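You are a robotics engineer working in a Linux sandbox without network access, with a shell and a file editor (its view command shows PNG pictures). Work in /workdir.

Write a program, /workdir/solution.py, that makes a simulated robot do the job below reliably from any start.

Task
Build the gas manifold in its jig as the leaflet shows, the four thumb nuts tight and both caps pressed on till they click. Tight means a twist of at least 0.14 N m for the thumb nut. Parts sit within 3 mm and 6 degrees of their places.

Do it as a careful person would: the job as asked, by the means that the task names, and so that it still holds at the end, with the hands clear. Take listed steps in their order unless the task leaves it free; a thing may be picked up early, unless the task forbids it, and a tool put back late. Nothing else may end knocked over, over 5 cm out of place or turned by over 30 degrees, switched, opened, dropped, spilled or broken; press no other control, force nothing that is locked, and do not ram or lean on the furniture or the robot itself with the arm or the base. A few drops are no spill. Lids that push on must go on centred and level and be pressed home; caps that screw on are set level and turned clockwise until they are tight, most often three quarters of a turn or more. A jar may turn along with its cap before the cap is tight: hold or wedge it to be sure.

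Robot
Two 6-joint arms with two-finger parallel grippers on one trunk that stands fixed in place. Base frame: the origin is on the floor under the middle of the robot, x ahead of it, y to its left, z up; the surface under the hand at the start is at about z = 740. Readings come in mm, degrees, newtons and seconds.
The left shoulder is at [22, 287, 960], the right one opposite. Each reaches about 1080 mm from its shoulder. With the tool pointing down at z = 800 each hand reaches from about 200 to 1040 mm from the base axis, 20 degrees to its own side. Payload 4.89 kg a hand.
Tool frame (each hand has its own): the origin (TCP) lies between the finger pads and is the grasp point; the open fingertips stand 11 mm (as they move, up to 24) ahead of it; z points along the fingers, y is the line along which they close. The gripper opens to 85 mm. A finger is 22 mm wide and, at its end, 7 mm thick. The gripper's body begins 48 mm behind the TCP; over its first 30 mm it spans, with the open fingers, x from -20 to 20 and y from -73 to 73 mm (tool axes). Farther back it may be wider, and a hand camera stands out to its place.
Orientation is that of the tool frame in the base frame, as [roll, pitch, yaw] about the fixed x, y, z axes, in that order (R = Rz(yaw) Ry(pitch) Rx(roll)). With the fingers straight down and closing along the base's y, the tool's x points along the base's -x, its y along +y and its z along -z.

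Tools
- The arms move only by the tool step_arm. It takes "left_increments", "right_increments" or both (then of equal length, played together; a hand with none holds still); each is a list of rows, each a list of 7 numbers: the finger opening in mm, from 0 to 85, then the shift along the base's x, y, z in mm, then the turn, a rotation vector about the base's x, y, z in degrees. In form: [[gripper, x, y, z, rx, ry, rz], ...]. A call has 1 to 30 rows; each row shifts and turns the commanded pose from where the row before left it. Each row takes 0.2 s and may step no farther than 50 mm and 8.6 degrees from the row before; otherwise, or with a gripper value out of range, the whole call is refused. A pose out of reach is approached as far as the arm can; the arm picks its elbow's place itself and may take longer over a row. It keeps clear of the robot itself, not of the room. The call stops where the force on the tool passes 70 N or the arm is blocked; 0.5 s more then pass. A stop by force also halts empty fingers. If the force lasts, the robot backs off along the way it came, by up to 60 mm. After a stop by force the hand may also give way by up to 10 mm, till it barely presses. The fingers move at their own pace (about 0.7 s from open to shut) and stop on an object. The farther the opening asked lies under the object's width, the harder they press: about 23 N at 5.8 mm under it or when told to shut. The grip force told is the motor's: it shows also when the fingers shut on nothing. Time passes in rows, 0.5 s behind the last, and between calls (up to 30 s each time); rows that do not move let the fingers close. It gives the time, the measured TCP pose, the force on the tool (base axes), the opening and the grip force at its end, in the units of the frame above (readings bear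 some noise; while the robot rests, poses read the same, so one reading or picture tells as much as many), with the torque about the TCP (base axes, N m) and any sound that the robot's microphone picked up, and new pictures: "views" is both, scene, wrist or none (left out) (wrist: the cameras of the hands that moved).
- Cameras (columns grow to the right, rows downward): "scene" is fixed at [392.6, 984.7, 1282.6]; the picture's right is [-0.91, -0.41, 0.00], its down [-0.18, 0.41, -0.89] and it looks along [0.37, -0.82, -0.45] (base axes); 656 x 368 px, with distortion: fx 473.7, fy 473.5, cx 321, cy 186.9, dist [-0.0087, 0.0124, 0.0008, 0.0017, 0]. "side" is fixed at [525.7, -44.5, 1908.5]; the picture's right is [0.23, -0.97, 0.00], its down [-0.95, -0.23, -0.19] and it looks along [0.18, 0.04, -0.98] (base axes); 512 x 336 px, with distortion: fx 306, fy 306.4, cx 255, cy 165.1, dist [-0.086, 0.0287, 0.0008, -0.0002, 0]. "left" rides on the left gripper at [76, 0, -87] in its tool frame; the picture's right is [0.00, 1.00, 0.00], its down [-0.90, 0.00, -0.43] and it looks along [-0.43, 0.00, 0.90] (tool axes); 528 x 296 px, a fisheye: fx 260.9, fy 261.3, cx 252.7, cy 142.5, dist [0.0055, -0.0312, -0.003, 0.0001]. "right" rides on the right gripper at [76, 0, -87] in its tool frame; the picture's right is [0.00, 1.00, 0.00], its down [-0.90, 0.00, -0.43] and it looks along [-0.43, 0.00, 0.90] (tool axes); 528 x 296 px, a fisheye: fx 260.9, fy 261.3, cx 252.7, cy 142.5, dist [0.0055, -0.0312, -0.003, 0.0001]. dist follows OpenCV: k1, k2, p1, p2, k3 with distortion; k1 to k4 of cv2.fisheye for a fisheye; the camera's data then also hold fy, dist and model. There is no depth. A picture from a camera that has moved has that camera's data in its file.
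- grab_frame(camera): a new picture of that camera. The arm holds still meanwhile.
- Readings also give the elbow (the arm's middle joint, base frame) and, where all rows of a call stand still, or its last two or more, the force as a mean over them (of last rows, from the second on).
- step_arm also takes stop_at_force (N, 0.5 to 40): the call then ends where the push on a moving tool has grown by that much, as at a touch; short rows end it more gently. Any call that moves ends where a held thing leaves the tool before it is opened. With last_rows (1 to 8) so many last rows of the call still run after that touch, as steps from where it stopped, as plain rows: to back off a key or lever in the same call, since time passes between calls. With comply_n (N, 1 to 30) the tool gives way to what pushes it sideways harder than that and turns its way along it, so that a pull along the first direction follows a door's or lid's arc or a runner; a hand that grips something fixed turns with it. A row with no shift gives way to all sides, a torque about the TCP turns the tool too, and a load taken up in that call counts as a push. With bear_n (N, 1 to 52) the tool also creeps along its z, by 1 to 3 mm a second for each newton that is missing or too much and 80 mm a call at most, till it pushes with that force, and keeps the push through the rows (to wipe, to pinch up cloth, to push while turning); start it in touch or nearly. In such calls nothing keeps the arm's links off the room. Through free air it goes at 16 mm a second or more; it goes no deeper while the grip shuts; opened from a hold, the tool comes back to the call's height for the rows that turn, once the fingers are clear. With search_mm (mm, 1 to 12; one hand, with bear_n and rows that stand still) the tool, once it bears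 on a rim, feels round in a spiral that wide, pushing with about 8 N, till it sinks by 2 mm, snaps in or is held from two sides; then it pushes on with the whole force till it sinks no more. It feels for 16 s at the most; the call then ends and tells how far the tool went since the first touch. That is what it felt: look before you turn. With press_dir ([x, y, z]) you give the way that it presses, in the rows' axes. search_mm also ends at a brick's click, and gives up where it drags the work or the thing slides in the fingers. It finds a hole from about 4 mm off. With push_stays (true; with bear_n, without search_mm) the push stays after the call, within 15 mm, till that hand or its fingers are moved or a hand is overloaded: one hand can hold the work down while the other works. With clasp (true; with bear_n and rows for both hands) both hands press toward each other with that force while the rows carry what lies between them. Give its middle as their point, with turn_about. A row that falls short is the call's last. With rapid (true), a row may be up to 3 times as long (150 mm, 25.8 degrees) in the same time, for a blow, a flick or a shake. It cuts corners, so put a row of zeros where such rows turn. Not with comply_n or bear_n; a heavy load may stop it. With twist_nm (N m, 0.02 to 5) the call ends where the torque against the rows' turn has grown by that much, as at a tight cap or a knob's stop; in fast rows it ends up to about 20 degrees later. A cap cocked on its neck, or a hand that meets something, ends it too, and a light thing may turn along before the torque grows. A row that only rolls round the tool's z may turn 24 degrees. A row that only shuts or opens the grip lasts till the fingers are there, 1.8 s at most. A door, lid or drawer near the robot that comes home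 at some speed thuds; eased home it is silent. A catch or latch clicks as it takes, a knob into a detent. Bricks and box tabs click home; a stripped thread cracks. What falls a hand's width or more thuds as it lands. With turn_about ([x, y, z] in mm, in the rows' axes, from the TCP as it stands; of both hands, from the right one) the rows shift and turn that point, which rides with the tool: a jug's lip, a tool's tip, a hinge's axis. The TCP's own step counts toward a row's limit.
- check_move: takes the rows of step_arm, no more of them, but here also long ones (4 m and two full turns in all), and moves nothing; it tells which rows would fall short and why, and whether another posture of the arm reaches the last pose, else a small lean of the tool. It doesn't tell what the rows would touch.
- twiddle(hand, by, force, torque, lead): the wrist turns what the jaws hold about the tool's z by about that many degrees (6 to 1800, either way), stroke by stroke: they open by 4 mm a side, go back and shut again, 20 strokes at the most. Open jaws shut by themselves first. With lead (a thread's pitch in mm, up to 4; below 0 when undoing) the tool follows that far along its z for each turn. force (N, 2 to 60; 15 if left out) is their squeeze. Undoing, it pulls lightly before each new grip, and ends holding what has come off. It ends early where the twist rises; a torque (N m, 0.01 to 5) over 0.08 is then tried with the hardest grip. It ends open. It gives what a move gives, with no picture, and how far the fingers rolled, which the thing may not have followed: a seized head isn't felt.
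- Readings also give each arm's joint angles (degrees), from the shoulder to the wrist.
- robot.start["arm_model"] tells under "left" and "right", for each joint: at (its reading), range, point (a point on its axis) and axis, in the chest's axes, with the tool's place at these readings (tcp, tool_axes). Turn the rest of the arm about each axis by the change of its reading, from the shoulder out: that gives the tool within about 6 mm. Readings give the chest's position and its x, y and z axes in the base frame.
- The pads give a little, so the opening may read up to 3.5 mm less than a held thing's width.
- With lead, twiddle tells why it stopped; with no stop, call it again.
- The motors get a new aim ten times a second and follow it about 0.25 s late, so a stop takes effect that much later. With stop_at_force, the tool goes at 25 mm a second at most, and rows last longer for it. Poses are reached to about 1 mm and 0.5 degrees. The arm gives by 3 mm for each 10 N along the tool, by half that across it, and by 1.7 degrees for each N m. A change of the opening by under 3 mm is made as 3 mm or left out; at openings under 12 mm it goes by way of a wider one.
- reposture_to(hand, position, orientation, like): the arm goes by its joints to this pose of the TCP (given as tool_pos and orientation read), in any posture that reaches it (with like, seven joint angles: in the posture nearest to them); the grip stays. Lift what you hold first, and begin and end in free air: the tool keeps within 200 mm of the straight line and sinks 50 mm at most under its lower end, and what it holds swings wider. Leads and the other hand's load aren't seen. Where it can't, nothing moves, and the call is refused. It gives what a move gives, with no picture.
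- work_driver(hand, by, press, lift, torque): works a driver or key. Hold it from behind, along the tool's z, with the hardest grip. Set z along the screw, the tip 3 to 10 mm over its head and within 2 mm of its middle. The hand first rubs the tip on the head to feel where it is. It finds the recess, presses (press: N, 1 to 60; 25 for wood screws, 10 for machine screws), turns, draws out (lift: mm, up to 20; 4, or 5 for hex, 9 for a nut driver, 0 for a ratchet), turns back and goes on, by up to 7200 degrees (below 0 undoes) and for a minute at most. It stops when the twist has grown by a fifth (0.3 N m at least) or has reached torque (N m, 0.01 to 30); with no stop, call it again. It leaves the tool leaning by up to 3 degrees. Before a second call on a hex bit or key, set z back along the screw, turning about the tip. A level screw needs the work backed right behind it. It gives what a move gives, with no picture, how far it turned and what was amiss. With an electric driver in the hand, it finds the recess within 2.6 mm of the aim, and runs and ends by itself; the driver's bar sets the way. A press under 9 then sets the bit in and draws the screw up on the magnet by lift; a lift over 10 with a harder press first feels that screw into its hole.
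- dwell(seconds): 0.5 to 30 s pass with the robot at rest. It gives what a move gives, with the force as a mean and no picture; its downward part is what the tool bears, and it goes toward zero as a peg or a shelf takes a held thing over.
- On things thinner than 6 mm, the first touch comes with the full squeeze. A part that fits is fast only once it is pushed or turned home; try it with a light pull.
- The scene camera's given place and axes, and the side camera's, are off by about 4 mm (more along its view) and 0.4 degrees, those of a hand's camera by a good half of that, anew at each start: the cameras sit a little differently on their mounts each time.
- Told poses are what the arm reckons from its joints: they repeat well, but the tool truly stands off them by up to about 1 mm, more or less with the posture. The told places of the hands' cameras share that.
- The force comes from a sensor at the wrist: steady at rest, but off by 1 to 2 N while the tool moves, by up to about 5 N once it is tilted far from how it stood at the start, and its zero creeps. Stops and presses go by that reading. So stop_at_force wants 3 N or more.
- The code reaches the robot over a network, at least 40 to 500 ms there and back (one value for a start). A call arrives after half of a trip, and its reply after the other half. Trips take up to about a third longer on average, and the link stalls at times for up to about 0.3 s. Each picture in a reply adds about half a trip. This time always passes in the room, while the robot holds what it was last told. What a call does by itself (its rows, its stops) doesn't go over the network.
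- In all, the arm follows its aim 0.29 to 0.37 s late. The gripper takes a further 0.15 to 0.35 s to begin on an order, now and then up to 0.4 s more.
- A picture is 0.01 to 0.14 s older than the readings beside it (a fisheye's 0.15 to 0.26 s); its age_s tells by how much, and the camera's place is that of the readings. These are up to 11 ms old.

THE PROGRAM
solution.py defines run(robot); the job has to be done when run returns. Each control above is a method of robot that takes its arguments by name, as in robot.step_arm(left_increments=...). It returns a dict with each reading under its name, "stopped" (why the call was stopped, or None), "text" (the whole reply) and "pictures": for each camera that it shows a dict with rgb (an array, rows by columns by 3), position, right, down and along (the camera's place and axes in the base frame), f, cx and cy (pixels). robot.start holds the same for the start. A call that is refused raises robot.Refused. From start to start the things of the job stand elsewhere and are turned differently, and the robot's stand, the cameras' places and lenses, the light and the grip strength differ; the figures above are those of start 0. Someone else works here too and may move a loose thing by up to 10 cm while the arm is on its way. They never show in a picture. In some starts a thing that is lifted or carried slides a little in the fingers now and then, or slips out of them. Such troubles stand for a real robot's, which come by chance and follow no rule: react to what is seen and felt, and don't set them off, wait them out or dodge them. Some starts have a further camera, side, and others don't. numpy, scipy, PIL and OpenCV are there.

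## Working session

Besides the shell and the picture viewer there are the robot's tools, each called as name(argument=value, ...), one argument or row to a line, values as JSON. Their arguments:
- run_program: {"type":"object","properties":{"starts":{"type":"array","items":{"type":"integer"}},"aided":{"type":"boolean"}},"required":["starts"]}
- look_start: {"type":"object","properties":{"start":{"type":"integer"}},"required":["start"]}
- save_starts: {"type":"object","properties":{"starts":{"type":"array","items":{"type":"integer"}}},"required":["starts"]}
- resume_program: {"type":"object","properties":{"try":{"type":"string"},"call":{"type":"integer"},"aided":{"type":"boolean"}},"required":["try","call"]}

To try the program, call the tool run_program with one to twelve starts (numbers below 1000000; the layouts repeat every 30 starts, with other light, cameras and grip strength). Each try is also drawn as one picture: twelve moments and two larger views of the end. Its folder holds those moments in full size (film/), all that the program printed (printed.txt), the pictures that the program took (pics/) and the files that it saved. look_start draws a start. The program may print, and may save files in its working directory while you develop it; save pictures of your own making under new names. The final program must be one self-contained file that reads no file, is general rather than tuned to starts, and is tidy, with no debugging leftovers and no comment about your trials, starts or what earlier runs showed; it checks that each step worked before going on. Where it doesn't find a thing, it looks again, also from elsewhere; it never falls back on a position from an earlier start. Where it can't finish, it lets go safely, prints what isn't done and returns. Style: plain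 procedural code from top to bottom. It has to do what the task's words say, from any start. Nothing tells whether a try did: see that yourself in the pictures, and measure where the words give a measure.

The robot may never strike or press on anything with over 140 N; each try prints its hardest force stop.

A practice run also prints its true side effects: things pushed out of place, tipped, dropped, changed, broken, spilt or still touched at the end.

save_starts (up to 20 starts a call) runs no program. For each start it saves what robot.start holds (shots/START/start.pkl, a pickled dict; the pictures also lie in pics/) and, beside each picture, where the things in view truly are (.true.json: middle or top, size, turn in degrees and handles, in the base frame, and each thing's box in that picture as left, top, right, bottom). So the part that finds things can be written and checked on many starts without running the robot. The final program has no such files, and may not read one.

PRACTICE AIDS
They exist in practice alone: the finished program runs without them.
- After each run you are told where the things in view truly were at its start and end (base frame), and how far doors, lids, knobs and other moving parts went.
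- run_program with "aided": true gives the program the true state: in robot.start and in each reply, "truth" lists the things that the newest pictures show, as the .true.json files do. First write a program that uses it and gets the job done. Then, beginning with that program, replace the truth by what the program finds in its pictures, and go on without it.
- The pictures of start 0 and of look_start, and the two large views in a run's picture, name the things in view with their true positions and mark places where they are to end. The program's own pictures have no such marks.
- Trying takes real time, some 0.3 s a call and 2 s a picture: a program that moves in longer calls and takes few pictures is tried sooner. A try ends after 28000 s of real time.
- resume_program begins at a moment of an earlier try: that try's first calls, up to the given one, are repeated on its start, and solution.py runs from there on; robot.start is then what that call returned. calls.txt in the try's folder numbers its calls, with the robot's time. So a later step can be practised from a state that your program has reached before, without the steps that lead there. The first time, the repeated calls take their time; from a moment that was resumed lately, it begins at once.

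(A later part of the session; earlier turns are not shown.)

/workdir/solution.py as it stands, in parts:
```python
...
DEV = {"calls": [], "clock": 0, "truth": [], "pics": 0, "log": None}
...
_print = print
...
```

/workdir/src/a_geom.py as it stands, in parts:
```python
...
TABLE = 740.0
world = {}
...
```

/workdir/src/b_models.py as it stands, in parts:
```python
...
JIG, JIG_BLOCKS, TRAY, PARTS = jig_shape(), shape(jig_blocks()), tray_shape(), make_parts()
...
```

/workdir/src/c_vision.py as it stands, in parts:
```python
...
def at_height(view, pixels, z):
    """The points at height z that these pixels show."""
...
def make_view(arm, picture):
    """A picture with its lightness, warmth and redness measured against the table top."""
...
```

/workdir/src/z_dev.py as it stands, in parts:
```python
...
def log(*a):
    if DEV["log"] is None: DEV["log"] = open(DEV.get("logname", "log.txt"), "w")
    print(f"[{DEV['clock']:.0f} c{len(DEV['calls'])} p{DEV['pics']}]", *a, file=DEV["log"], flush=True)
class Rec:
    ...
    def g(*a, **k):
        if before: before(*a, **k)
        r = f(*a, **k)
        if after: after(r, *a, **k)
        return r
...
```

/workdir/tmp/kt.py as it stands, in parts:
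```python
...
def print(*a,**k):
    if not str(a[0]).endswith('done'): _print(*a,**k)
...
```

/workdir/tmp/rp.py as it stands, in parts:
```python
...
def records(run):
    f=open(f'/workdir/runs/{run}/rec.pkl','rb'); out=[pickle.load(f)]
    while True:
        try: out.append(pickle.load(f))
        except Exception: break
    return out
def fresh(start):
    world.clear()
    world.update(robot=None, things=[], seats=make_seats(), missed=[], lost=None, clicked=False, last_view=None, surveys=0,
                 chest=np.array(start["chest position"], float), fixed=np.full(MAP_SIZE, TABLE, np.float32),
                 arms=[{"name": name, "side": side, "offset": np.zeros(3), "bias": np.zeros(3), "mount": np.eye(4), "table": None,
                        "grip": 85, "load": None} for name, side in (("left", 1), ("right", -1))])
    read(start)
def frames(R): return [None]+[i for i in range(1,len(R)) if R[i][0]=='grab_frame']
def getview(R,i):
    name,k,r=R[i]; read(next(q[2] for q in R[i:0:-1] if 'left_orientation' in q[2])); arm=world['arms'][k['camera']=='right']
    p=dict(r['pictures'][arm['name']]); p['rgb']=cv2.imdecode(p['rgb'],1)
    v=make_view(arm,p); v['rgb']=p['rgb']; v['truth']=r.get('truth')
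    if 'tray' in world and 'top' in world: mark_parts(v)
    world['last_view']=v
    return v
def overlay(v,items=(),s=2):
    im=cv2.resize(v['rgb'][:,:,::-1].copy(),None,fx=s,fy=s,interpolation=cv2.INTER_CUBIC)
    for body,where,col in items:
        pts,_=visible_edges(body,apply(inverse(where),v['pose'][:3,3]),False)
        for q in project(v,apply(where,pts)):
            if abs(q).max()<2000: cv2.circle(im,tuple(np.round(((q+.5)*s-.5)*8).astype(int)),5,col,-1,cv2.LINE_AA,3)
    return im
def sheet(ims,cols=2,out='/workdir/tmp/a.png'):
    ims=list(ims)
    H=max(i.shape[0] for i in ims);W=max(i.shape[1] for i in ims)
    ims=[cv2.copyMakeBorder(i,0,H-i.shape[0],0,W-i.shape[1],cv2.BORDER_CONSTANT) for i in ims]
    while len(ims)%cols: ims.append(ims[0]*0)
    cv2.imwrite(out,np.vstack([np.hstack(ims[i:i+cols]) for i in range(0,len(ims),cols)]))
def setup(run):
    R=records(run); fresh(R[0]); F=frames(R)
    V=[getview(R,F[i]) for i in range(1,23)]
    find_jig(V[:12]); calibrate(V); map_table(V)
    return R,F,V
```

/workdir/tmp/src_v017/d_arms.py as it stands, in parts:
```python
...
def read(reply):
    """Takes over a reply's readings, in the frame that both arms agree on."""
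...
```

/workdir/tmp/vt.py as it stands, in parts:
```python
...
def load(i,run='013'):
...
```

View /workdir/tmp/a.png

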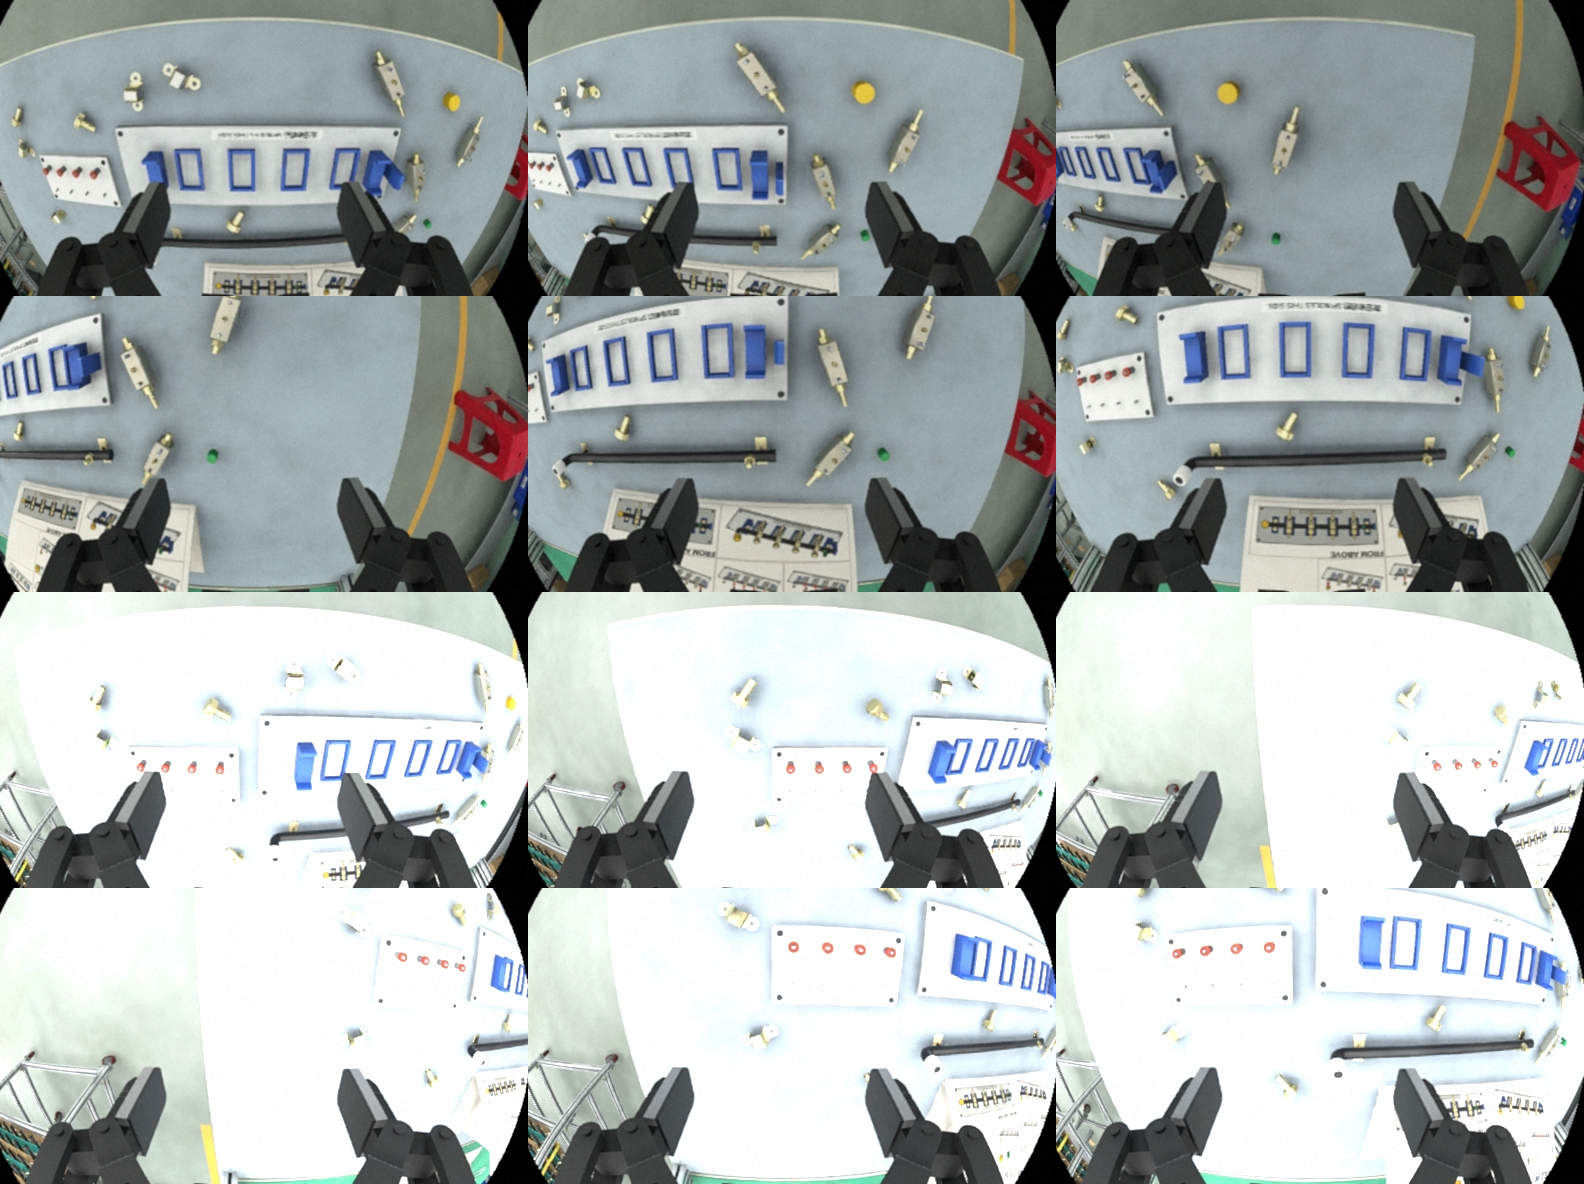

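```bash
cd /workdir/tmp; cat > q2.py <<'EOF'
exec(open('rp.py').read())
import glob
for run in sorted(glob.glob('../runs/01[4-9]_*'),key=lambda r:int(r.split('start')[1])):
    run=os.path.basename(run)
    try: R=records(run)
    except Exception as e: continue
    F=frames(R); out={'left':[],'right':[]}
    for i in F[1:]:
        c=R[i][1]['camera']; im=cv2.imdecode(R[i][2]['pictures'][c]['rgb'],1)[30:170,150:380]
        out[c].append(int(np.median(im[...,1])))
    print(run,{c[0]:(v[:3],v[6:9],min(v),max(v)) for c,v in out.items() if v})
EOF
python q2.py
python - <<'EOF'
import pickle,numpy as np,cv2
ims=[]
for s in range(30,40):
    d=pickle.load(open(f'/workdir/shots/{s}/start.pkl','rb'))
    for c in ('left','right'):
        im=d['pictures'][c]['rgb'][:,:,::-1].copy(); cv2.putText(im,f'{s}{c[0]}',(5,30),0,1,(0,0,255),2); ims.append(cv2.resize(im,None,fx=.7,fy=.7))
cv2.imwrite('/workdir/tmp/a.png',np.vstack([np.hstack(ims[i:i+4]) for i in range(0,20,4)]))
print({k:v for k,v in d['pictures']['left'].items() if k!='rgb'})
EOF
```

```text
017_start1 {'l': ([157, 170, 162], [186, 121, 169], 121, 186), 'r': ([169, 169, 175], [167, 168, 170], 136, 184)}
018_start1 {'l': ([157, 171, 161], [186, 120, 168], 120, 186), 'r': ([169, 168, 175], [165, 169, 167], 111, 206)}
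015_start2 {'l': ([165, 179, 173], [181, 143, 174], 141, 181), 'r': ([180, 180, 168], [177, 160, 176], 160, 187)}
015_start3 {'l': ([189, 178, 183], [193, 179, 184], 162, 196), 'r': ([200, 204, 195], [191, 194, 187], 184, 217)}
015_start4 {'l': ([209, 234, 214], [223, 199, 201], 179, 234), 'r': ([175, 159, 177], [164, 159, 155], 155, 185)}
015_start5 {'l': ([189, 171, 165], [182, 142, 180], 142, 189), 'r': ([190, 187, 180], [176, 179, 194], 162, 194)}
014_start6 {'l': ([219, 215, 208], [165, 166, 195], 137, 223), 'r': ([193, 189, 202], [182, 185, 161], 128, 223)}
015_start7 {'l': ([175, 188, 189], [186, 161, 180], 152, 189), 'r': ([163, 160, 165], [175, 171, 165], 150, 175)}
015_start8 {'l': ([144, 137, 140], [148, 141, 151], 137, 151), 'r': ([185, 181, 189], [186, 165, 182], 164, 195)}
014_start9 {'l': ([201, 168, 196], [194, 158, 184], 139, 221), 'r': ([193, 178, 195], [181, 170, 175], 119, 207)}
017_start11 {'l': ([196, 187, 186], [195, 168, 201], 152, 201), 'r': ([217, 199, 215], [196, 190, 206], 148, 237)}
015_start12 {'l': ([162, 152, 161], [170, 148, 154], 145, 170), 'r': ([145, 156, 157], [154, 134, 143], 134, 167)}
015_start14 {'l': ([171, 180, 170], [182, 162, 157], 148, 187), 'r': ([166, 178, 204], [183, 166, 178], 166, 220)}
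018_start14 {'l': ([171, 179, 171], [181, 151, 156], 125, 195), 'r': ([166, 178, 205], [183, 165, 178], 136, 237)}
015_start15 {'l': ([187, 193, 193], [162, 160, 172], 160, 193), 'r': ([217, 218, 215], [206, 209, 184], 184, 222)}
015_start16 {'l': ([138, 131, 146], [149, 119, 138], 119, 154), 'r': ([200, 183, 194], [176, 183, 200], 172, 215)}
015_start17 {'l': ([149, 167, 159], [174, 169, 165], 149, 174), 'r': ([172, 188, 186], [165, 159, 168], 159, 188)}
017_start17 {'l': ([149, 168, 158], [173, 167, 162], 115, 177), 'r': ([173, 187, 185], [164, 160, 169], 132, 200)}
014_start18 {'l': ([160, 185, 159], [179, 141, 158], 127, 185), 'r': ([209, 196, 211], [200, 186, 195], 133, 221)}
015_start19 {'l': ([178, 179, 181], [186, 156, 157], 156, 186), 'r': ([182, 180, 175], [175, 170, 175], 166, 191)}
016_start21 {'l': ([236, 199, 213], [190, 192, 207], 190, 236), 'r': ([213, 196, 196], [204, 215, 199], 196, 217)}
016_start22 {'l': ([192, 187, 211], [200, 162, 184], 162, 211), 'r': ([184, 179, 187], [191, 173, 183], 173, 191)}
017_start22 {'l': ([191, 187, 210], [199, 160, 184], 135, 210), 'r': ([182, 177, 190], [192, 174, 183], 120, 231)}
016_start23 {'l': ([177, 168, 164], [174, 151, 188], 151, 188), 'r': ([179, 186, 175], [183, 173, 181], 159, 189)}
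018_start24 {'l': ([178, 169, 163], [165, 149, 162], 120, 181), 'r': ([167, 178, 190], [177, 160, 174], 139, 190)}
016_start25 {'l': ([177, 181, 167], [173, 135, 164], 135, 183), 'r': ([175, 155, 170], [179, 154, 163], 154, 179)}
018_start26 {'l': ([174, 161, 169], [197, 164, 161], 121, 197), 'r': ([170, 184, 211], [170, 163, 169], 130, 211)}
016_start27 {'l': ([189, 171, 156], [166, 147, 164], 141, 189), 'r': ([166, 167, 164], [161, 155, 156], 151, 179)}
014_start28 {'l': ([177, 172, 178], [177, 157, 163], 114, 202), 'r': ([173, 185, 183], [178, 152, 159], 92, 194)}
016_start29 {'l': ([216, 182, 182], [194, 156, 185], 156, 216), 'r': ([220, 240, 233], [197, 222, 191], 186, 240)}
019_start32 {'l': ([160, 152, 157], [171, 138, 146], 124, 171), 'r': ([169, 175, 182], [172, 165, 174], 132, 202)}
019_start35 {'l': ([167, 162, 152], [175, 140, 172], 131, 182), 'r': ([255, 255, 255], [255, 253, 254], 203, 255)}
019_start40 {'l': ([208, 184, 212], [215, 178, 197], 150, 234), 'r': ([191, 183, 196], [194, 182, 183], 149, 225)}
019_start58 {'l': ([211, 190, 199], [198, 180, 169], 151, 228), 'r': ([213, 234, 246], [208, 197, 218], 179, 255)}
{'position': array([ 457.9,  309. , 1097.3]), 'right': array([ 8.e-04,  1.e+00, -8.e-04]), 'down': array([ 9.022e-01, -3.000e-04,  4.312e-01]), 'along': array([ 0.4312, -0.001 , -0.9022]), 'f': 260.9, 'cx': 252.7, 'cy': 142.5, 'fy': 261.3, 'dist': array([ 0.0055, -0.0312, -0.003 ,  0.0001]), 'model': 'fisheye', 'age_s': 0.235}
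```

View /workdir/tmp/a.png

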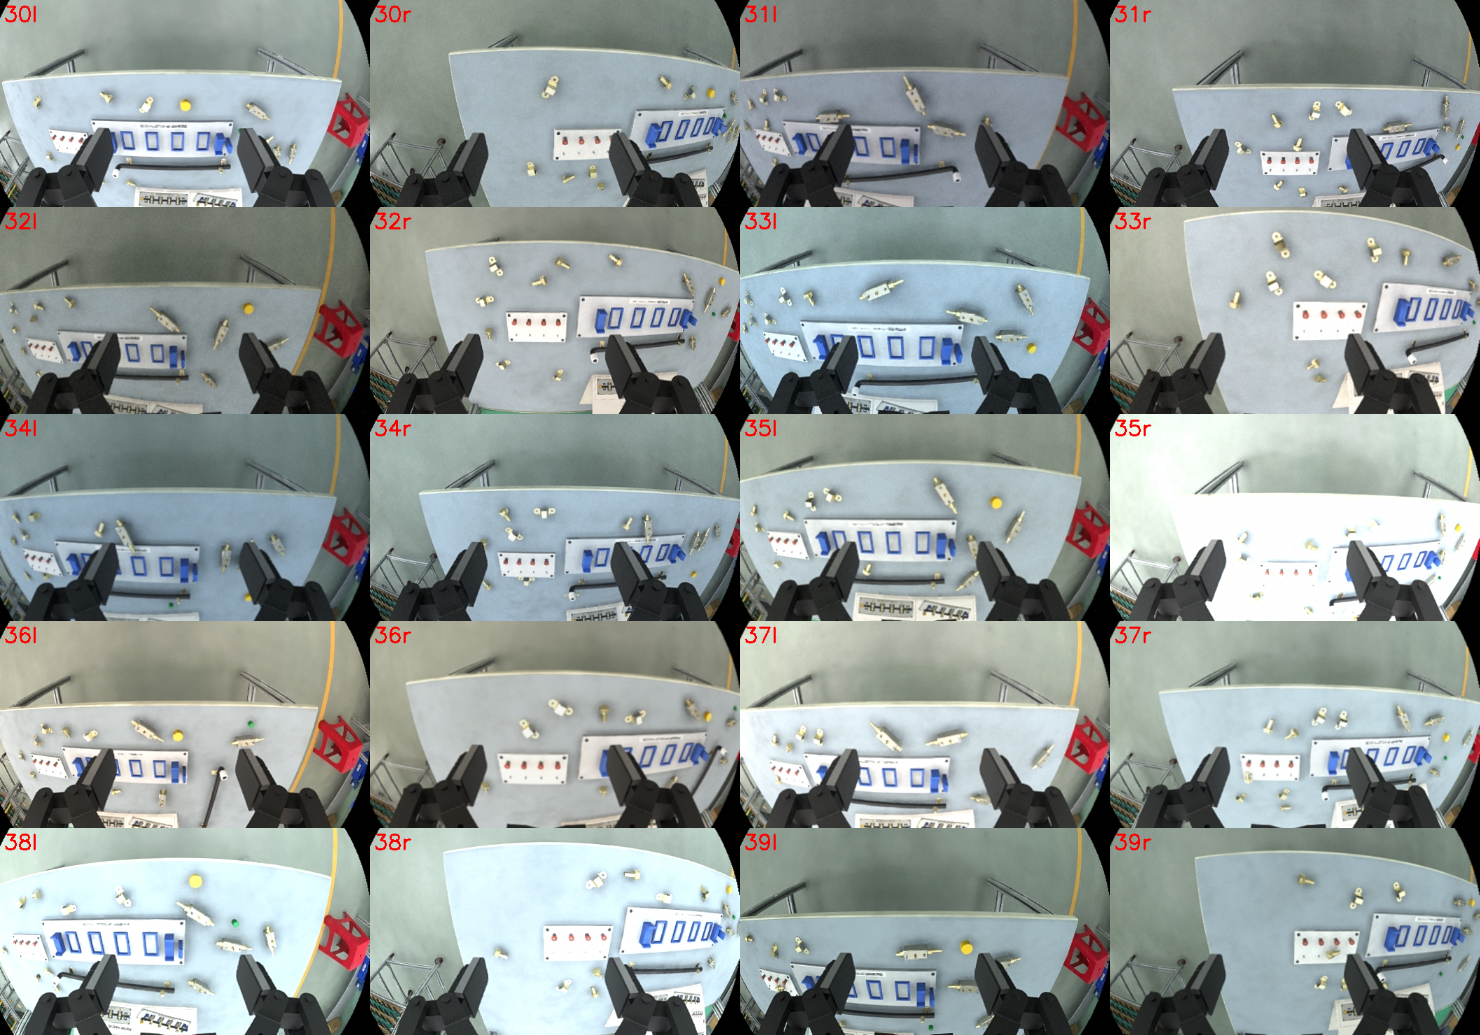

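save_starts(
  starts=[100,101,102,103,104,105,106,107,108,109,110,111,112,113,114,115,116,117,118,119],
)

```text
shots/100: start.pkl, pics/000_scene.true.json, pics/000_right.true.json, pics/000_left.true.json, pics/000_side.true.json
shots/101: start.pkl, pics/000_scene.true.json, pics/000_right.true.json, pics/000_left.true.json, pics/000_side.true.json
shots/102: start.pkl, pics/000_scene.true.json, pics/000_right.true.json, pics/000_left.true.json, pics/000_side.true.json
shots/103: start.pkl, pics/000_scene.true.json, pics/000_right.true.json, pics/000_left.true.json, pics/000_side.true.json
shots/104: start.pkl, pics/000_scene.true.json, pics/000_right.true.json, pics/000_left.true.json, pics/000_side.true.json
shots/105: start.pkl, pics/000_scene.true.json, pics/000_right.true.json, pics/000_left.true.json, pics/000_side.true.json
shots/106: start.pkl, pics/000_scene.true.json, pics/000_right.true.json, pics/000_left.true.json, pics/000_side.true.json
shots/107: start.pkl, pics/000_scene.true.json, pics/000_right.true.json, pics/000_left.true.json, pics/000_side.true.json
shots/108: start.pkl, pics/000_scene.true.json, pics/000_right.true.json, pics/000_left.true.json, pics/000_side.true.json
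shots/109: start.pkl, pics/000_scene.true.json, pics/000_right.true.json, pics/000_left.true.json, pics/000_side.true.json
shots/110: start.pkl, pics/000_scene.true.json, pics/000_right.true.json, pics/000_left.true.json, pics/000_side.true.json
shots/111: start.pkl, pics/000_scene.true.json, pics/000_right.true.json, pics/000_left.true.json, pics/000_side.true.json
shots/112: start.pkl, pics/000_scene.true.json, pics/000_right.true.json, pics/000_left.true.json, pics/000_side.true.json
shots/113: start.pkl, pics/000_scene.true.json, pics/000_right.true.json, pics/000_left.true.json, pics/000_side.true.json
shots/114: start.pkl, pics/000_scene.true.json, pics/000_right.true.json, pics/000_left.true.json, pics/000_side.true.json
shots/115: start.pkl, pics/000_scene.true.json, pics/000_right.true.json, pics/000_left.true.json, pics/000_side.true.json
shots/116: start.pkl, pics/000_scene.true.json, pics/000_right.true.json, pics/000_left.true.json, pics/000_side.true.json
shots/117: start.pkl, pics/000_scene.true.json, pics/000_right.true.json, pics/000_left.true.json, pics/000_side.true.json
shots/118: start.pkl, pics/000_scene.true.json, pics/000_right.true.json, pics/000_left.true.json, pics/000_side.true.json
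shots/119: start.pkl, pics/000_scene.true.json, pics/000_right.true.json, pics/000_left.true.json, pics/000_side.true.json
```

```bash
df -h /workdir | tail -1; du -sh /workdir/runs /workdir/shots
```

```text
/dev/vda        252G  3.8G   78G   5% /
1.9G	/workdir/runs
190M	/workdir/shots
```

save_starts(
  starts=[120,121,122,123,124,125,126,127,128,129,130,131,132,133,134,135,136,137,138,139],
)

```text
shots/120: start.pkl, pics/000_scene.true.json, pics/000_right.true.json, pics/000_left.true.json, pics/000_side.true.json
shots/121: start.pkl, pics/000_scene.true.json, pics/000_right.true.json, pics/000_left.true.json, pics/000_side.true.json
shots/122: start.pkl, pics/000_scene.true.json, pics/000_right.true.json, pics/000_left.true.json, pics/000_side.true.json
shots/123: start.pkl, pics/000_scene.true.json, pics/000_right.true.json, pics/000_left.true.json, pics/000_side.true.json
shots/124: start.pkl, pics/000_scene.true.json, pics/000_right.true.json, pics/000_left.true.json, pics/000_side.true.json
shots/125: start.pkl, pics/000_scene.true.json, pics/000_right.true.json, pics/000_left.true.json, pics/000_side.true.json
shots/126: start.pkl, pics/000_scene.true.json, pics/000_right.true.json, pics/000_left.true.json, pics/000_side.true.json
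shots/127: start.pkl, pics/000_scene.true.json, pics/000_right.true.json, pics/000_left.true.json, pics/000_side.true.json
shots/128: start.pkl, pics/000_scene.true.json, pics/000_right.true.json, pics/000_left.true.json, pics/000_side.true.json
shots/129: start.pkl, pics/000_scene.true.json, pics/000_right.true.json, pics/000_left.true.json, pics/000_side.true.json
shots/130: start.pkl, pics/000_scene.true.json, pics/000_right.true.json, pics/000_left.true.json, pics/000_side.true.json
shots/131: start.pkl, pics/000_scene.true.json, pics/000_right.true.json, pics/000_left.true.json, pics/000_side.true.json
shots/132: start.pkl, pics/000_scene.true.json, pics/000_right.true.json, pics/000_left.true.json, pics/000_side.true.json
shots/133: start.pkl, pics/000_scene.true.json, pics/000_right.true.json, pics/000_left.true.json, pics/000_side.true.json
shots/134: start.pkl, pics/000_scene.true.json, pics/000_right.true.json, pics/000_left.true.json, pics/000_side.true.json
shots/135: start.pkl, pics/000_scene.true.json, pics/000_right.true.json, pics/000_left.true.json, pics/000_side.true.json
shots/136: start.pkl, pics/000_scene.true.json, pics/000_right.true.json, pics/000_left.true.json, pics/000_side.true.json
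shots/137: start.pkl, pics/000_scene.true.json, pics/000_right.true.json, pics/000_left.true.json, pics/000_side.true.json
shots/138: start.pkl, pics/000_scene.true.json, pics/000_right.true.json, pics/000_left.true.json, pics/000_side.true.json
shots/139: start.pkl, pics/000_scene.true.json, pics/000_right.true.json, pics/000_left.true.json, pics/000_side.true.json
```

save_starts(
  starts=[140,141,142,143,144,145,146,147,148,149,150,151,152,153,154,155,156,157,158,159],
)

```text
shots/140: start.pkl, pics/000_scene.true.json, pics/000_right.true.json, pics/000_left.true.json, pics/000_side.true.json
shots/141: start.pkl, pics/000_scene.true.json, pics/000_right.true.json, pics/000_left.true.json, pics/000_side.true.json
shots/142: start.pkl, pics/000_scene.true.json, pics/000_right.true.json, pics/000_left.true.json, pics/000_side.true.json
shots/143: start.pkl, pics/000_scene.true.json, pics/000_right.true.json, pics/000_left.true.json, pics/000_side.true.json
shots/144: start.pkl, pics/000_scene.true.json, pics/000_right.true.json, pics/000_left.true.json, pics/000_side.true.json
shots/145: start.pkl, pics/000_scene.true.json, pics/000_right.true.json, pics/000_left.true.json, pics/000_side.true.json
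shots/146: start.pkl, pics/000_scene.true.json, pics/000_right.true.json, pics/000_left.true.json, pics/000_side.true.json
shots/147: start.pkl, pics/000_scene.true.json, pics/000_right.true.json, pics/000_left.true.json, pics/000_side.true.json
shots/148: start.pkl, pics/000_scene.true.json, pics/000_right.true.json, pics/000_left.true.json, pics/000_side.true.json
shots/149: start.pkl, pics/000_scene.true.json, pics/000_right.true.json, pics/000_left.true.json, pics/000_side.true.json
shots/150: start.pkl, pics/000_scene.true.json, pics/000_right.true.json, pics/000_left.true.json, pics/000_side.true.json
shots/151: start.pkl, pics/000_scene.true.json, pics/000_right.true.json, pics/000_left.true.json, pics/000_side.true.json
shots/152: start.pkl, pics/000_scene.true.json, pics/000_right.true.json, pics/000_left.true.json, pics/000_side.true.json
shots/153: start.pkl, pics/000_scene.true.json, pics/000_right.true.json, pics/000_left.true.json, pics/000_side.true.json
shots/154: start.pkl, pics/000_scene.true.json, pics/000_right.true.json, pics/000_left.true.json, pics/000_side.true.json
shots/155: start.pkl, pics/000_scene.true.json, pics/000_right.true.json, pics/000_left.true.json, pics/000_side.true.json
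shots/156: start.pkl, pics/000_scene.true.json, pics/000_right.true.json, pics/000_left.true.json, pics/000_side.true.json
shots/157: start.pkl, pics/000_scene.true.json, pics/000_right.true.json, pics/000_left.true.json, pics/000_side.true.json
shots/158: start.pkl, pics/000_scene.true.json, pics/000_right.true.json, pics/000_left.true.json, pics/000_side.true.json
shots/159: start.pkl, pics/000_scene.true.json, pics/000_right.true.json, pics/000_left.true.json, pics/000_side.true.json
```

```bash
cd /workdir/tmp; cat > q3.py <<'EOF'
exec(open('rp.py').read())
import glob
rows=[]
for s in sorted(map(int,os.listdir('../shots'))):
    if not os.path.exists(f'../shots/{s}/start.pkl'): continue
    d=pickle.load(open(f'../shots/{s}/start.pkl','rb')); fresh(d)
    for arm in world['arms']:
        p=d['pictures'][arm['name']]; v=make_view(arm,p)
        pix=np.stack(np.meshgrid(np.arange(528),np.arange(296)),-1); g=at_height(v,pix,TABLE)
        m=v['usable']&(np.abs(g[...,0]-800)<170)&(np.abs(g[...,1]-50)<480)
        c=np.median(p['rgb'][m],0)
        flat=m&v['bare']; gray=p['rgb'][...,1].astype(np.float32)
        noise=np.median(np.abs(gray-cv2.blur(gray,(3,3)))[flat]) if flat.any() else -1
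        rows.append((c.max(),c.sum(),s,arm['name'][0],c,noise))
rows.sort(key=lambda r:-r[1])
print(len(rows))
for r in rows[:30]: print(r[2],r[3],r[4],end=' | ')
print(); print('darkest')
for r in rows[-8:]: print(r[2],r[3],r[4],'%.1f'%r[5],end=' | ')
print(); print('noisiest',[(r[2],r[3],round(float(r[5]),1)) for r in sorted(rows,key=lambda r:-r[5])[:10]])
w=sorted(rows,key=lambda r:np.log((r[4][0]+r[4][1])/2/r[4][2])); print('cold',[(r[2],r[3],r[4]) for r in w[:4]],'warm',[(r[2],r[3],r[4]) for r in w[-4:]])
EOF
python q3.py
```

```text
200
35 r [254. 255. 255.] | 38 r [224. 249. 254.] | 29 r [223. 247. 254.] | 38 l [221. 248. 254.] | 135 r [230. 245. 245.] | 104 r [223. 243. 253.] | 104 l [215. 239. 247.] | 21 l [219. 234. 242.] | 140 r [200. 229. 247.] | 115 r [207. 227. 239.] | 110 r [204. 222. 238.] | 15 r [204. 221. 233.] | 37 l [209. 222. 227.] | 155 r [207. 221. 223.] | 159 r [206. 216. 225.] | 111 r [192. 216. 236.] | 128 r [212. 214. 216.] | 139 l [208. 217. 217.] | 22 l [196. 216. 223.] | 153 l [187. 216. 231.] | 111 l [189. 213. 231.] | 100 r [206. 213. 213.] | 10 l [195. 211. 225.] | 23 r [199. 212. 217.] | 106 l [195. 214. 219.] | 120 r [192. 213. 223.] | 37 r [193. 214. 220.] | 100 l [194. 212. 221.] | 109 r [191. 210. 224.] | 118 r [207. 214. 204.] | 
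darkest
154 l [147. 151. 144.] 0.6 | 31 l [136. 146. 155.] 1.0 | 125 l [128. 147. 160.] 0.4 | 156 l [139. 147. 142.] 1.1 | 16 l [136. 144. 144.] 1.0 | 122 l [132. 141. 146.] 0.7 | 152 l [136. 143. 139.] 1.2 | 157 l [133. 142. 142.] 0.4 | 
noisiest [(122, 'r', 1.4), (21, 'l', 1.3), (126, 'l', 1.3), (107, 'r', 1.3), (33, 'l', 1.3), (138, 'l', 1.3), (27, 'r', 1.3), (148, 'r', 1.3), (32, 'l', 1.3), (159, 'r', 1.2)]
cold [(105, 'r', array([146., 168., 190.])), (33, 'l', array([162., 191., 210.])), (26, 'r', array([160., 188., 207.])), (11, 'r', array([176., 205., 226.]))] warm [(101, 'l', array([147., 150., 145.])), (131, 'l', array([201., 208., 199.])), (118, 'r', array([207., 214., 204.])), (154, 'l', array([147., 151., 144.]))]
```

```bash
cd /workdir/tmp; cat > replay.py <<'EOF'
import sys,pickle,time,resource,faulthandler
run_=sys.argv[1]
exec(open(f'/workdir/runs/{run_}/solution.py').read())
f=open(f'/workdir/runs/{run_}/rec.pkl','rb'); R=[pickle.load(f)]
while True:
    try: R.append(pickle.load(f))
    except Exception: break
class P:
    class Refused(Exception): pass
    start=R[0]; i=0
    def __getattr__(s,name):
        def call(**k):
            P.i+=1
            if P.i>=len(R): _print('END next',name,time.process_time(),resource.getrusage(0).ru_maxrss/1e3); raise SystemExit
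            n,kk,r=R[P.i]; assert n==name,(P.i,n,name)
            if P.i%10==0 or P.i>len(R)-8: _print(P.i,n,'%.0f'%time.process_time(),'%.0f MB'%(resource.getrusage(0).ru_maxrss/1e3),flush=True)
            r=dict(r); r['pictures']={c:dict(p,rgb=cv2.imdecode(p['rgb'],1)) for c,p in r['pictures'].items()}
            return r
        return call
DEV['replay']=True; DEV['logname']='replay.txt'
faulthandler.dump_traceback_later(400)
run(P())
EOF
timeout 500 python replay.py 019_start35; tail -5 replay.txt | cut -c1-200
```

```text
10 step_arm 1 167 MB
20 grab_frame 1 177 MB
30 grab_frame 2 198 MB
40 step_arm 3 208 MB
50 step_arm 8 233 MB
60 step_arm 8 240 MB
70 grab_frame 8 249 MB
80 step_arm 185 377 MB
90 step_arm 185 377 MB
100 step_arm 187 377 MB
110 step_arm 195 377 MB
239 (RuntimeError('the valve slipped out of the fingers'),)
120 step_arm 195 377 MB
130 grab_frame 207 377 MB
140 step_arm 208 377 MB
149 grab_frame 208 377 MB
150 step_arm 208 377 MB
151 grab_frame 208 377 MB
152 step_arm 280 377 MB
153 grab_frame 280 377 MB
154 step_arm 280 377 MB
155 grab_frame 280 377 MB
[298 c151 p59]   found valve [778. 241. 772.] tilt 0 s0.83 true-est [ 1.2  4.2 -8.1] tilt 90 shown 0.96
[298 c151 p59]   found saddle [596. 375. 752.] tilt 0 s0.67 shown 0.66
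[298 c151 p59]   found nut [1189.  454.  749.] tilt 78 s0.84 shown 0.58
[298 c151 p59] things 13 False
[298 c151 p59] plan relay 14.7 valve [778. 241. 772.] tilt 0 s0.83 true-est [ 1.2  4.2 -8.1] tilt 90 | r [776. 231. 781.] tilt 48 cam 0.7 yaw 45 -> r [683.  -1. 769.] tilt 48 cam 0.7 yaw -12bash:  7117 Killed                     timeout 500 python replay.py 019_start35
```

```bash
cd /workdir/tmp; sed -i 's/^faulthandler.*/resource.setrlimit(resource.RLIMIT_AS,(2200<<20,2200<<20))/' replay.py; (OMP_NUM_THREADS=1 timeout 570 python replay.py 019_start35 > o1.txt 2>&1 &) ; cut -c1-170 ../runs/019_start58/log.txt | sed 's/  */ /g' | head -70
```

```text
[97 c47 p22] jig [805. 213. 740.] [(array([0.3, 0.2, 1.4]), array([0. , 0. , 0.6])), (array([2.2, 0.7, 5.8]), array([-0. , 0.1, -0.6]))]
[97 c47 p22] found pipe [942. 213. 773.] tilt 0 s0.65 true-est [-1.1 -0.7 -0.2] tilt 0 shown 1.00
[97 c47 p22] found valve [839. -54. 760.] tilt 0 s0.56 shown 1.00
[97 c47 p22] things 16 False
[97 c47 p22] plan direct 1.3 valve [679. 336. 760.] tilt 0 s0.86 true-est [-0. -0.4 0.4] tilt 0 | l [679. 329. 774.] tilt 0 cam -0.0 yaw -93 -> l [805. 326. 787.] tilt 
[131 c51 p24] found valve [679. 336. 760.] tilt 0 s0.86 true-est [-0.1 0.5 0.4] tilt 0 shown 1.00
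[131 c51 p24] plan direct 0.3 valve [679. 336. 760.] tilt 0 s0.86 true-est [-0.1 0.5 0.4] tilt 0 | l [679. 328. 774.] tilt 0 cam -0.0 yaw -93 -> l [805. 326. 787.] tilt
[140 c55 p24] descend left 0.2 lateral [0.1 0.1]
[142 c56 p24] grasp opening 24.0
[148 c60 p25] hover jig [-0.4 -0.2 0.1] valve [798. 325. 787.] tilt 0 s0.86 true-est [ 0.4 -0.2 0.5] tilt 1
[159 c67 p25] descend left -0.7 lateral [ 0. -0.8]
[165 c71 p26] seated True valve [797. 326. 772.] tilt 0 s0.86 true-est [-0.5 -0.5 0. ] tilt 0
[165 c71 p26] ## valve at 112 mm: done
[165 c71 p26] plan direct 1.6 valve [698. 476. 760.] tilt 0 s0.85 true-est [ 0.4 -1.6 -0.1] tilt 0 | l [692. 470. 775.] tilt 0 cam 0.0 yaw -133 -> l [805. 251. 787.] tilt
[174 c76 p28] found valve [697. 474. 760.] tilt 0 s0.86 true-est [ 0.6 -0.2 0.3] tilt 0 shown 1.00
[174 c76 p28] plan direct 0.6 valve [697. 474. 760.] tilt 0 s0.86 true-est [ 0.6 -0.2 0.3] tilt 0 | l [692. 469. 775.] tilt 0 cam -0.0 yaw -133 -> l [805. 251. 787.] til
[183 c80 p28] descend left 0.1 lateral [-0.1 0.4]
[185 c81 p28] grasp opening 24.0
[190 c83 p28] DROP valve [-31.6 91.2 84.6]
[194 c85 p28] ## the valve slipped out of the fingers
[196 c86 p28] plan direct 1.8 valve [839. -54. 760.] tilt 0 s0.56 | l [828. -54. 775.] tilt 10 cam -0.2 yaw 180 -> l [808. 251. 787.] tilt 10 cam -0.2 yaw -0
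[204 c90 p30] found seal [803. -66. 742.] tilt 0 s0.79 true-est [10.8 1.3 22. ] tilt 0 shown 1.00
[204 c90 p30] found seal [ 803. -159. 742.] tilt 0 s0.78 true-est [11. 13.5 22. ] tilt 0 shown 1.00
[204 c90 p30] found seal [ 806. -200. 747.] tilt 90 s0.78 true-est [ 8.4 15.5 17.1] tilt 0 shown 1.00
[204 c90 p30] found seal [ 806. -117. 742.] tilt 0 s0.83 true-est [ 8.1 11.7 22. ] tilt 0 shown 0.99
[204 c90 p30] search valve 0 [831.5 -53.8 740.2]
[235 c97 p33] found seal [ 813. -103. 757.] tilt 51 s0.57 true-est [ 0.9 -1.6 7.2] tilt 0 shown 1.00
[235 c97 p33] found seal [ 820. -195. 742.] tilt 0 s0.59 true-est [-5.8 10.2 22. ] tilt 0 shown 0.99
[235 c97 p33] found valve [ 791. -292. 760.] tilt 0 s0.57 shown 0.87
[235 c97 p33] plan direct 4.3 valve [ 791. -292. 760.] tilt 0 s0.57 | r [ 790. -292. 772.] tilt 30 cam 0.5 yaw 5 -> r [796. 251. 784.] tilt 30 cam 0.5 yaw -0
[258 c101 p35] found seal [832. -39. 747.] tilt 90 s0.57 shown 0.99
[258 c101 p35] found saddle [ 763. -309. 751.] tilt 0 s0.81 true-est [-0.7 -1.2 0.6] tilt 0 shown 0.79
[258 c101 p35] found valve [ 836. -197. 760.] tilt 0 s0.63 shown 1.00
[258 c101 p35] found saddle [1039. -122. 751.] tilt 0 s0.80 true-est [ 1.3 -0.1 0.5] tilt 0 shown 0.62
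[258 c101 p35] plan direct 3.8 valve [ 836. -197. 760.] tilt 0 s0.63 | l [ 822. -197. 774.] tilt 20 cam -0.3 yaw 180 -> l [811. 250. 786.] tilt 20 cam -0.3 yaw -0
[276 c106 p37] found seal [ 811. -184. 754.] tilt 43 s0.67 true-est [ 3.1 -0.9 10.1] tilt 0 shown 1.00
[276 c106 p37] found seal [ 809. -145. 742.] tilt 0 s0.85 true-est [ 4.8 -0.5 22. ] tilt 0 shown 1.00
[276 c106 p37] found seal [ 812. -101. 756.] tilt 46 s0.68 true-est [ 2.3 -4. 8. ] tilt 0 shown 1.00
[276 c106 p37] found seal [808. -50. 747.] tilt 90 s0.76 true-est [ 5.6 -15.1 17.1] tilt 0 shown 1.00
[276 c106 p37] found valve [ 856. -173. 791.] tilt 125 s0.58 shown 0.95
[276 c106 p37] plan relay 4.5 valve [777. 639. 760.] tilt 0 s0.83 true-est [-0. -1.4 -0.2] tilt 0 | l [771. 635. 775.] tilt 0 cam -0.0 yaw 39 -> l [696. 4. 775.] tilt 
[295 c112 p39] found valve [777. 638. 760.] tilt 0 s0.87 true-est [-0.3 -0.3 0.3] tilt 0 shown 1.00
[295 c112 p39] plan relay 3.5 valve [777. 638. 760.] tilt 0 s0.87 true-est [-0.3 -0.3 0.3] tilt 0 | l [771. 634. 775.] tilt 0 cam -0.0 yaw 39 -> l [696. 4. 775.] tilt 
[309 c120 p39] descend left 1.1 lateral [0.4 0.1]
[310 c121 p39] grasp opening 24.0
[329 c131 p39] descend left -0.3 lateral [ 0.1 -0.6]
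[332 c133 p39] plan direct 1.2 valve [692. -3. 760.] tilt 0 s0.87 | l [696. 4. 775.] tilt 0 cam -0.0 yaw 60 -> l [805. 251. 787.] tilt 0 cam -0.0 yaw -0
[342 c138 p41] found seal [840. -65. 742.] tilt 0 s0.85 true-est [-25.7 0.4 22. ] tilt 0 shown 1.00
[342 c138 p41] found seal [ 839. -112. 742.] tilt 0 s0.87 true-est [-25.2 7.1 22. ] tilt 0 shown 0.99
[342 c138 p41] found seal [ 839. -158. 742.] tilt 0 s0.84 shown 0.99
[342 c138 p41] found valve [693. -2. 760.] tilt 0 s0.87 true-est [-0.4 -1.1 0.1] tilt 0 shown 1.00
[342 c138 p41] plan direct 0.2 valve [693. -2. 760.] tilt 0 s0.87 true-est [-0.4 -1.1 0.1] tilt 0 | l [697. 5. 775.] tilt 0 cam -0.0 yaw 60 -> l [805. 251. 787.] tilt
[362 c146 p41] descend left 0.3 lateral [0.3 0.3]
[364 c147 p41] grasp opening 24.0
[370 c151 p42] hover jig [-0.6 -0.1 0.4] valve [797. 250. 787.] tilt 0 s0.87 true-est [-1. 0.2 -0.1] tilt 0
[380 c158 p42] descend left 2.1 lateral [0.4 0.3]
[385 c162 p43] seated True valve [797. 251. 772.] tilt 0 s0.87 true-est [-0.5 -0.5 0. ] tilt 0
[385 c162 p43] ## valve at 38 mm: done
[385 c162 p43] plan relay 6.1 valve [1071. 460. 760.] tilt 0 s0.78 true-est [-1.4 -1.1 -0.1] tilt 0 | l [1055. 458. 772.] tilt 30 cam 0.5 yaw 7 -> l [694. 13. 772.] 
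[395 c169 p45] found valve [1071. 460. 760.] tilt 0 s0.86 true-est [-0.8 -0.6 -0.1] tilt 0 shown 1.00
[395 c169 p45] plan relay 5.0 valve [1071. 460. 760.] tilt 0 s0.86 true-est [-0.8 -0.6 -0.1] tilt 0 | l [1054. 458. 772.] tilt 30 cam 0.5 yaw 7 -> l [694. 13. 772.] 
[409 c177 p45] descend left 0.1 lateral [-0.9 0.2]
[411 c178 p45] grasp opening 24.0
[429 c188 p45] descend left 0.3 lateral [-0.5 -0.1]
[433 c190 p45] plan direct 1.4 valve [694. -3. 760.] tilt 0 s0.86 | l [694. 4. 775.] tilt 0 cam -0.0 yaw 90 -> l [805. 176. 787.] tilt 0 cam -0.0 yaw -0
[444 c195 p47] found valve [694. -2. 760.] tilt 0 s0.88 true-est [ 0.5 -0.9 0.3] tilt 0 shown 1.00
[444 c195 p47] plan direct 0.4 valve [694. -2. 760.] tilt 0 s0.88 true-est [ 0.5 -0.9 0.3] tilt 0 | l [694. 5. 775.] tilt 0 cam -0.0 yaw 90 -> l [805. 176. 787.] tilt
[459 c203 p47] descend left 0.6 lateral [ 0.5 -0.2]
[460 c204 p47] grasp opening 24.0
[467 c208 p48] hover jig [-0.7 0. 0.5] valve [797. 176. 787.] tilt 0 s0.88 true-est [-0.2 0.5 1. ] tilt 0
```

```bash
cd /workdir/tmp; cat > q4.py <<'EOF'
exec(open('rp.py').read())
run=sys.argv[1]
R,F,V=setup(run)
ims=[]
for i in map(int,sys.argv[2:]):
    v=getview(R,F[i]); m=np.dstack([v['brass'],v['brass'],np.maximum(v['brass'],v['red'])])*255; m[v['seeds']['brass']]=(0,200,255); m[~v['free']]=m[~v['free']]*0.3+(80,0,0)
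    ims+=[overlay(v,[(TRAY,world['tray'],(0,0,255))] if 'tray' in world else [],1),m.astype(np.uint8)]
sheet(ims,4)
print(world.get('tray'),world['jig'],[a['table'] for a in world['arms']])
EOF
python q4.py 019_start58 7 8 9 10 11 12 13 14
```

```text
[[   0.99   -0.17    0.   1234.97]
 [   0.17    0.99   -0.     49.43]
 [  -0.      0.      1.    740.  ]
 [   0.      0.      0.      1.  ]] [[  1.     0.     0.   805.01]
 [ -0.     1.     0.   213.  ]
 [  0.     0.     1.   740.  ]
 [  0.     0.     0.     1.  ]] [array([ 5.29, -0.12, -0.08], dtype=float32), array([ 5.35, -0.13, -0.08], dtype=float32)]
```

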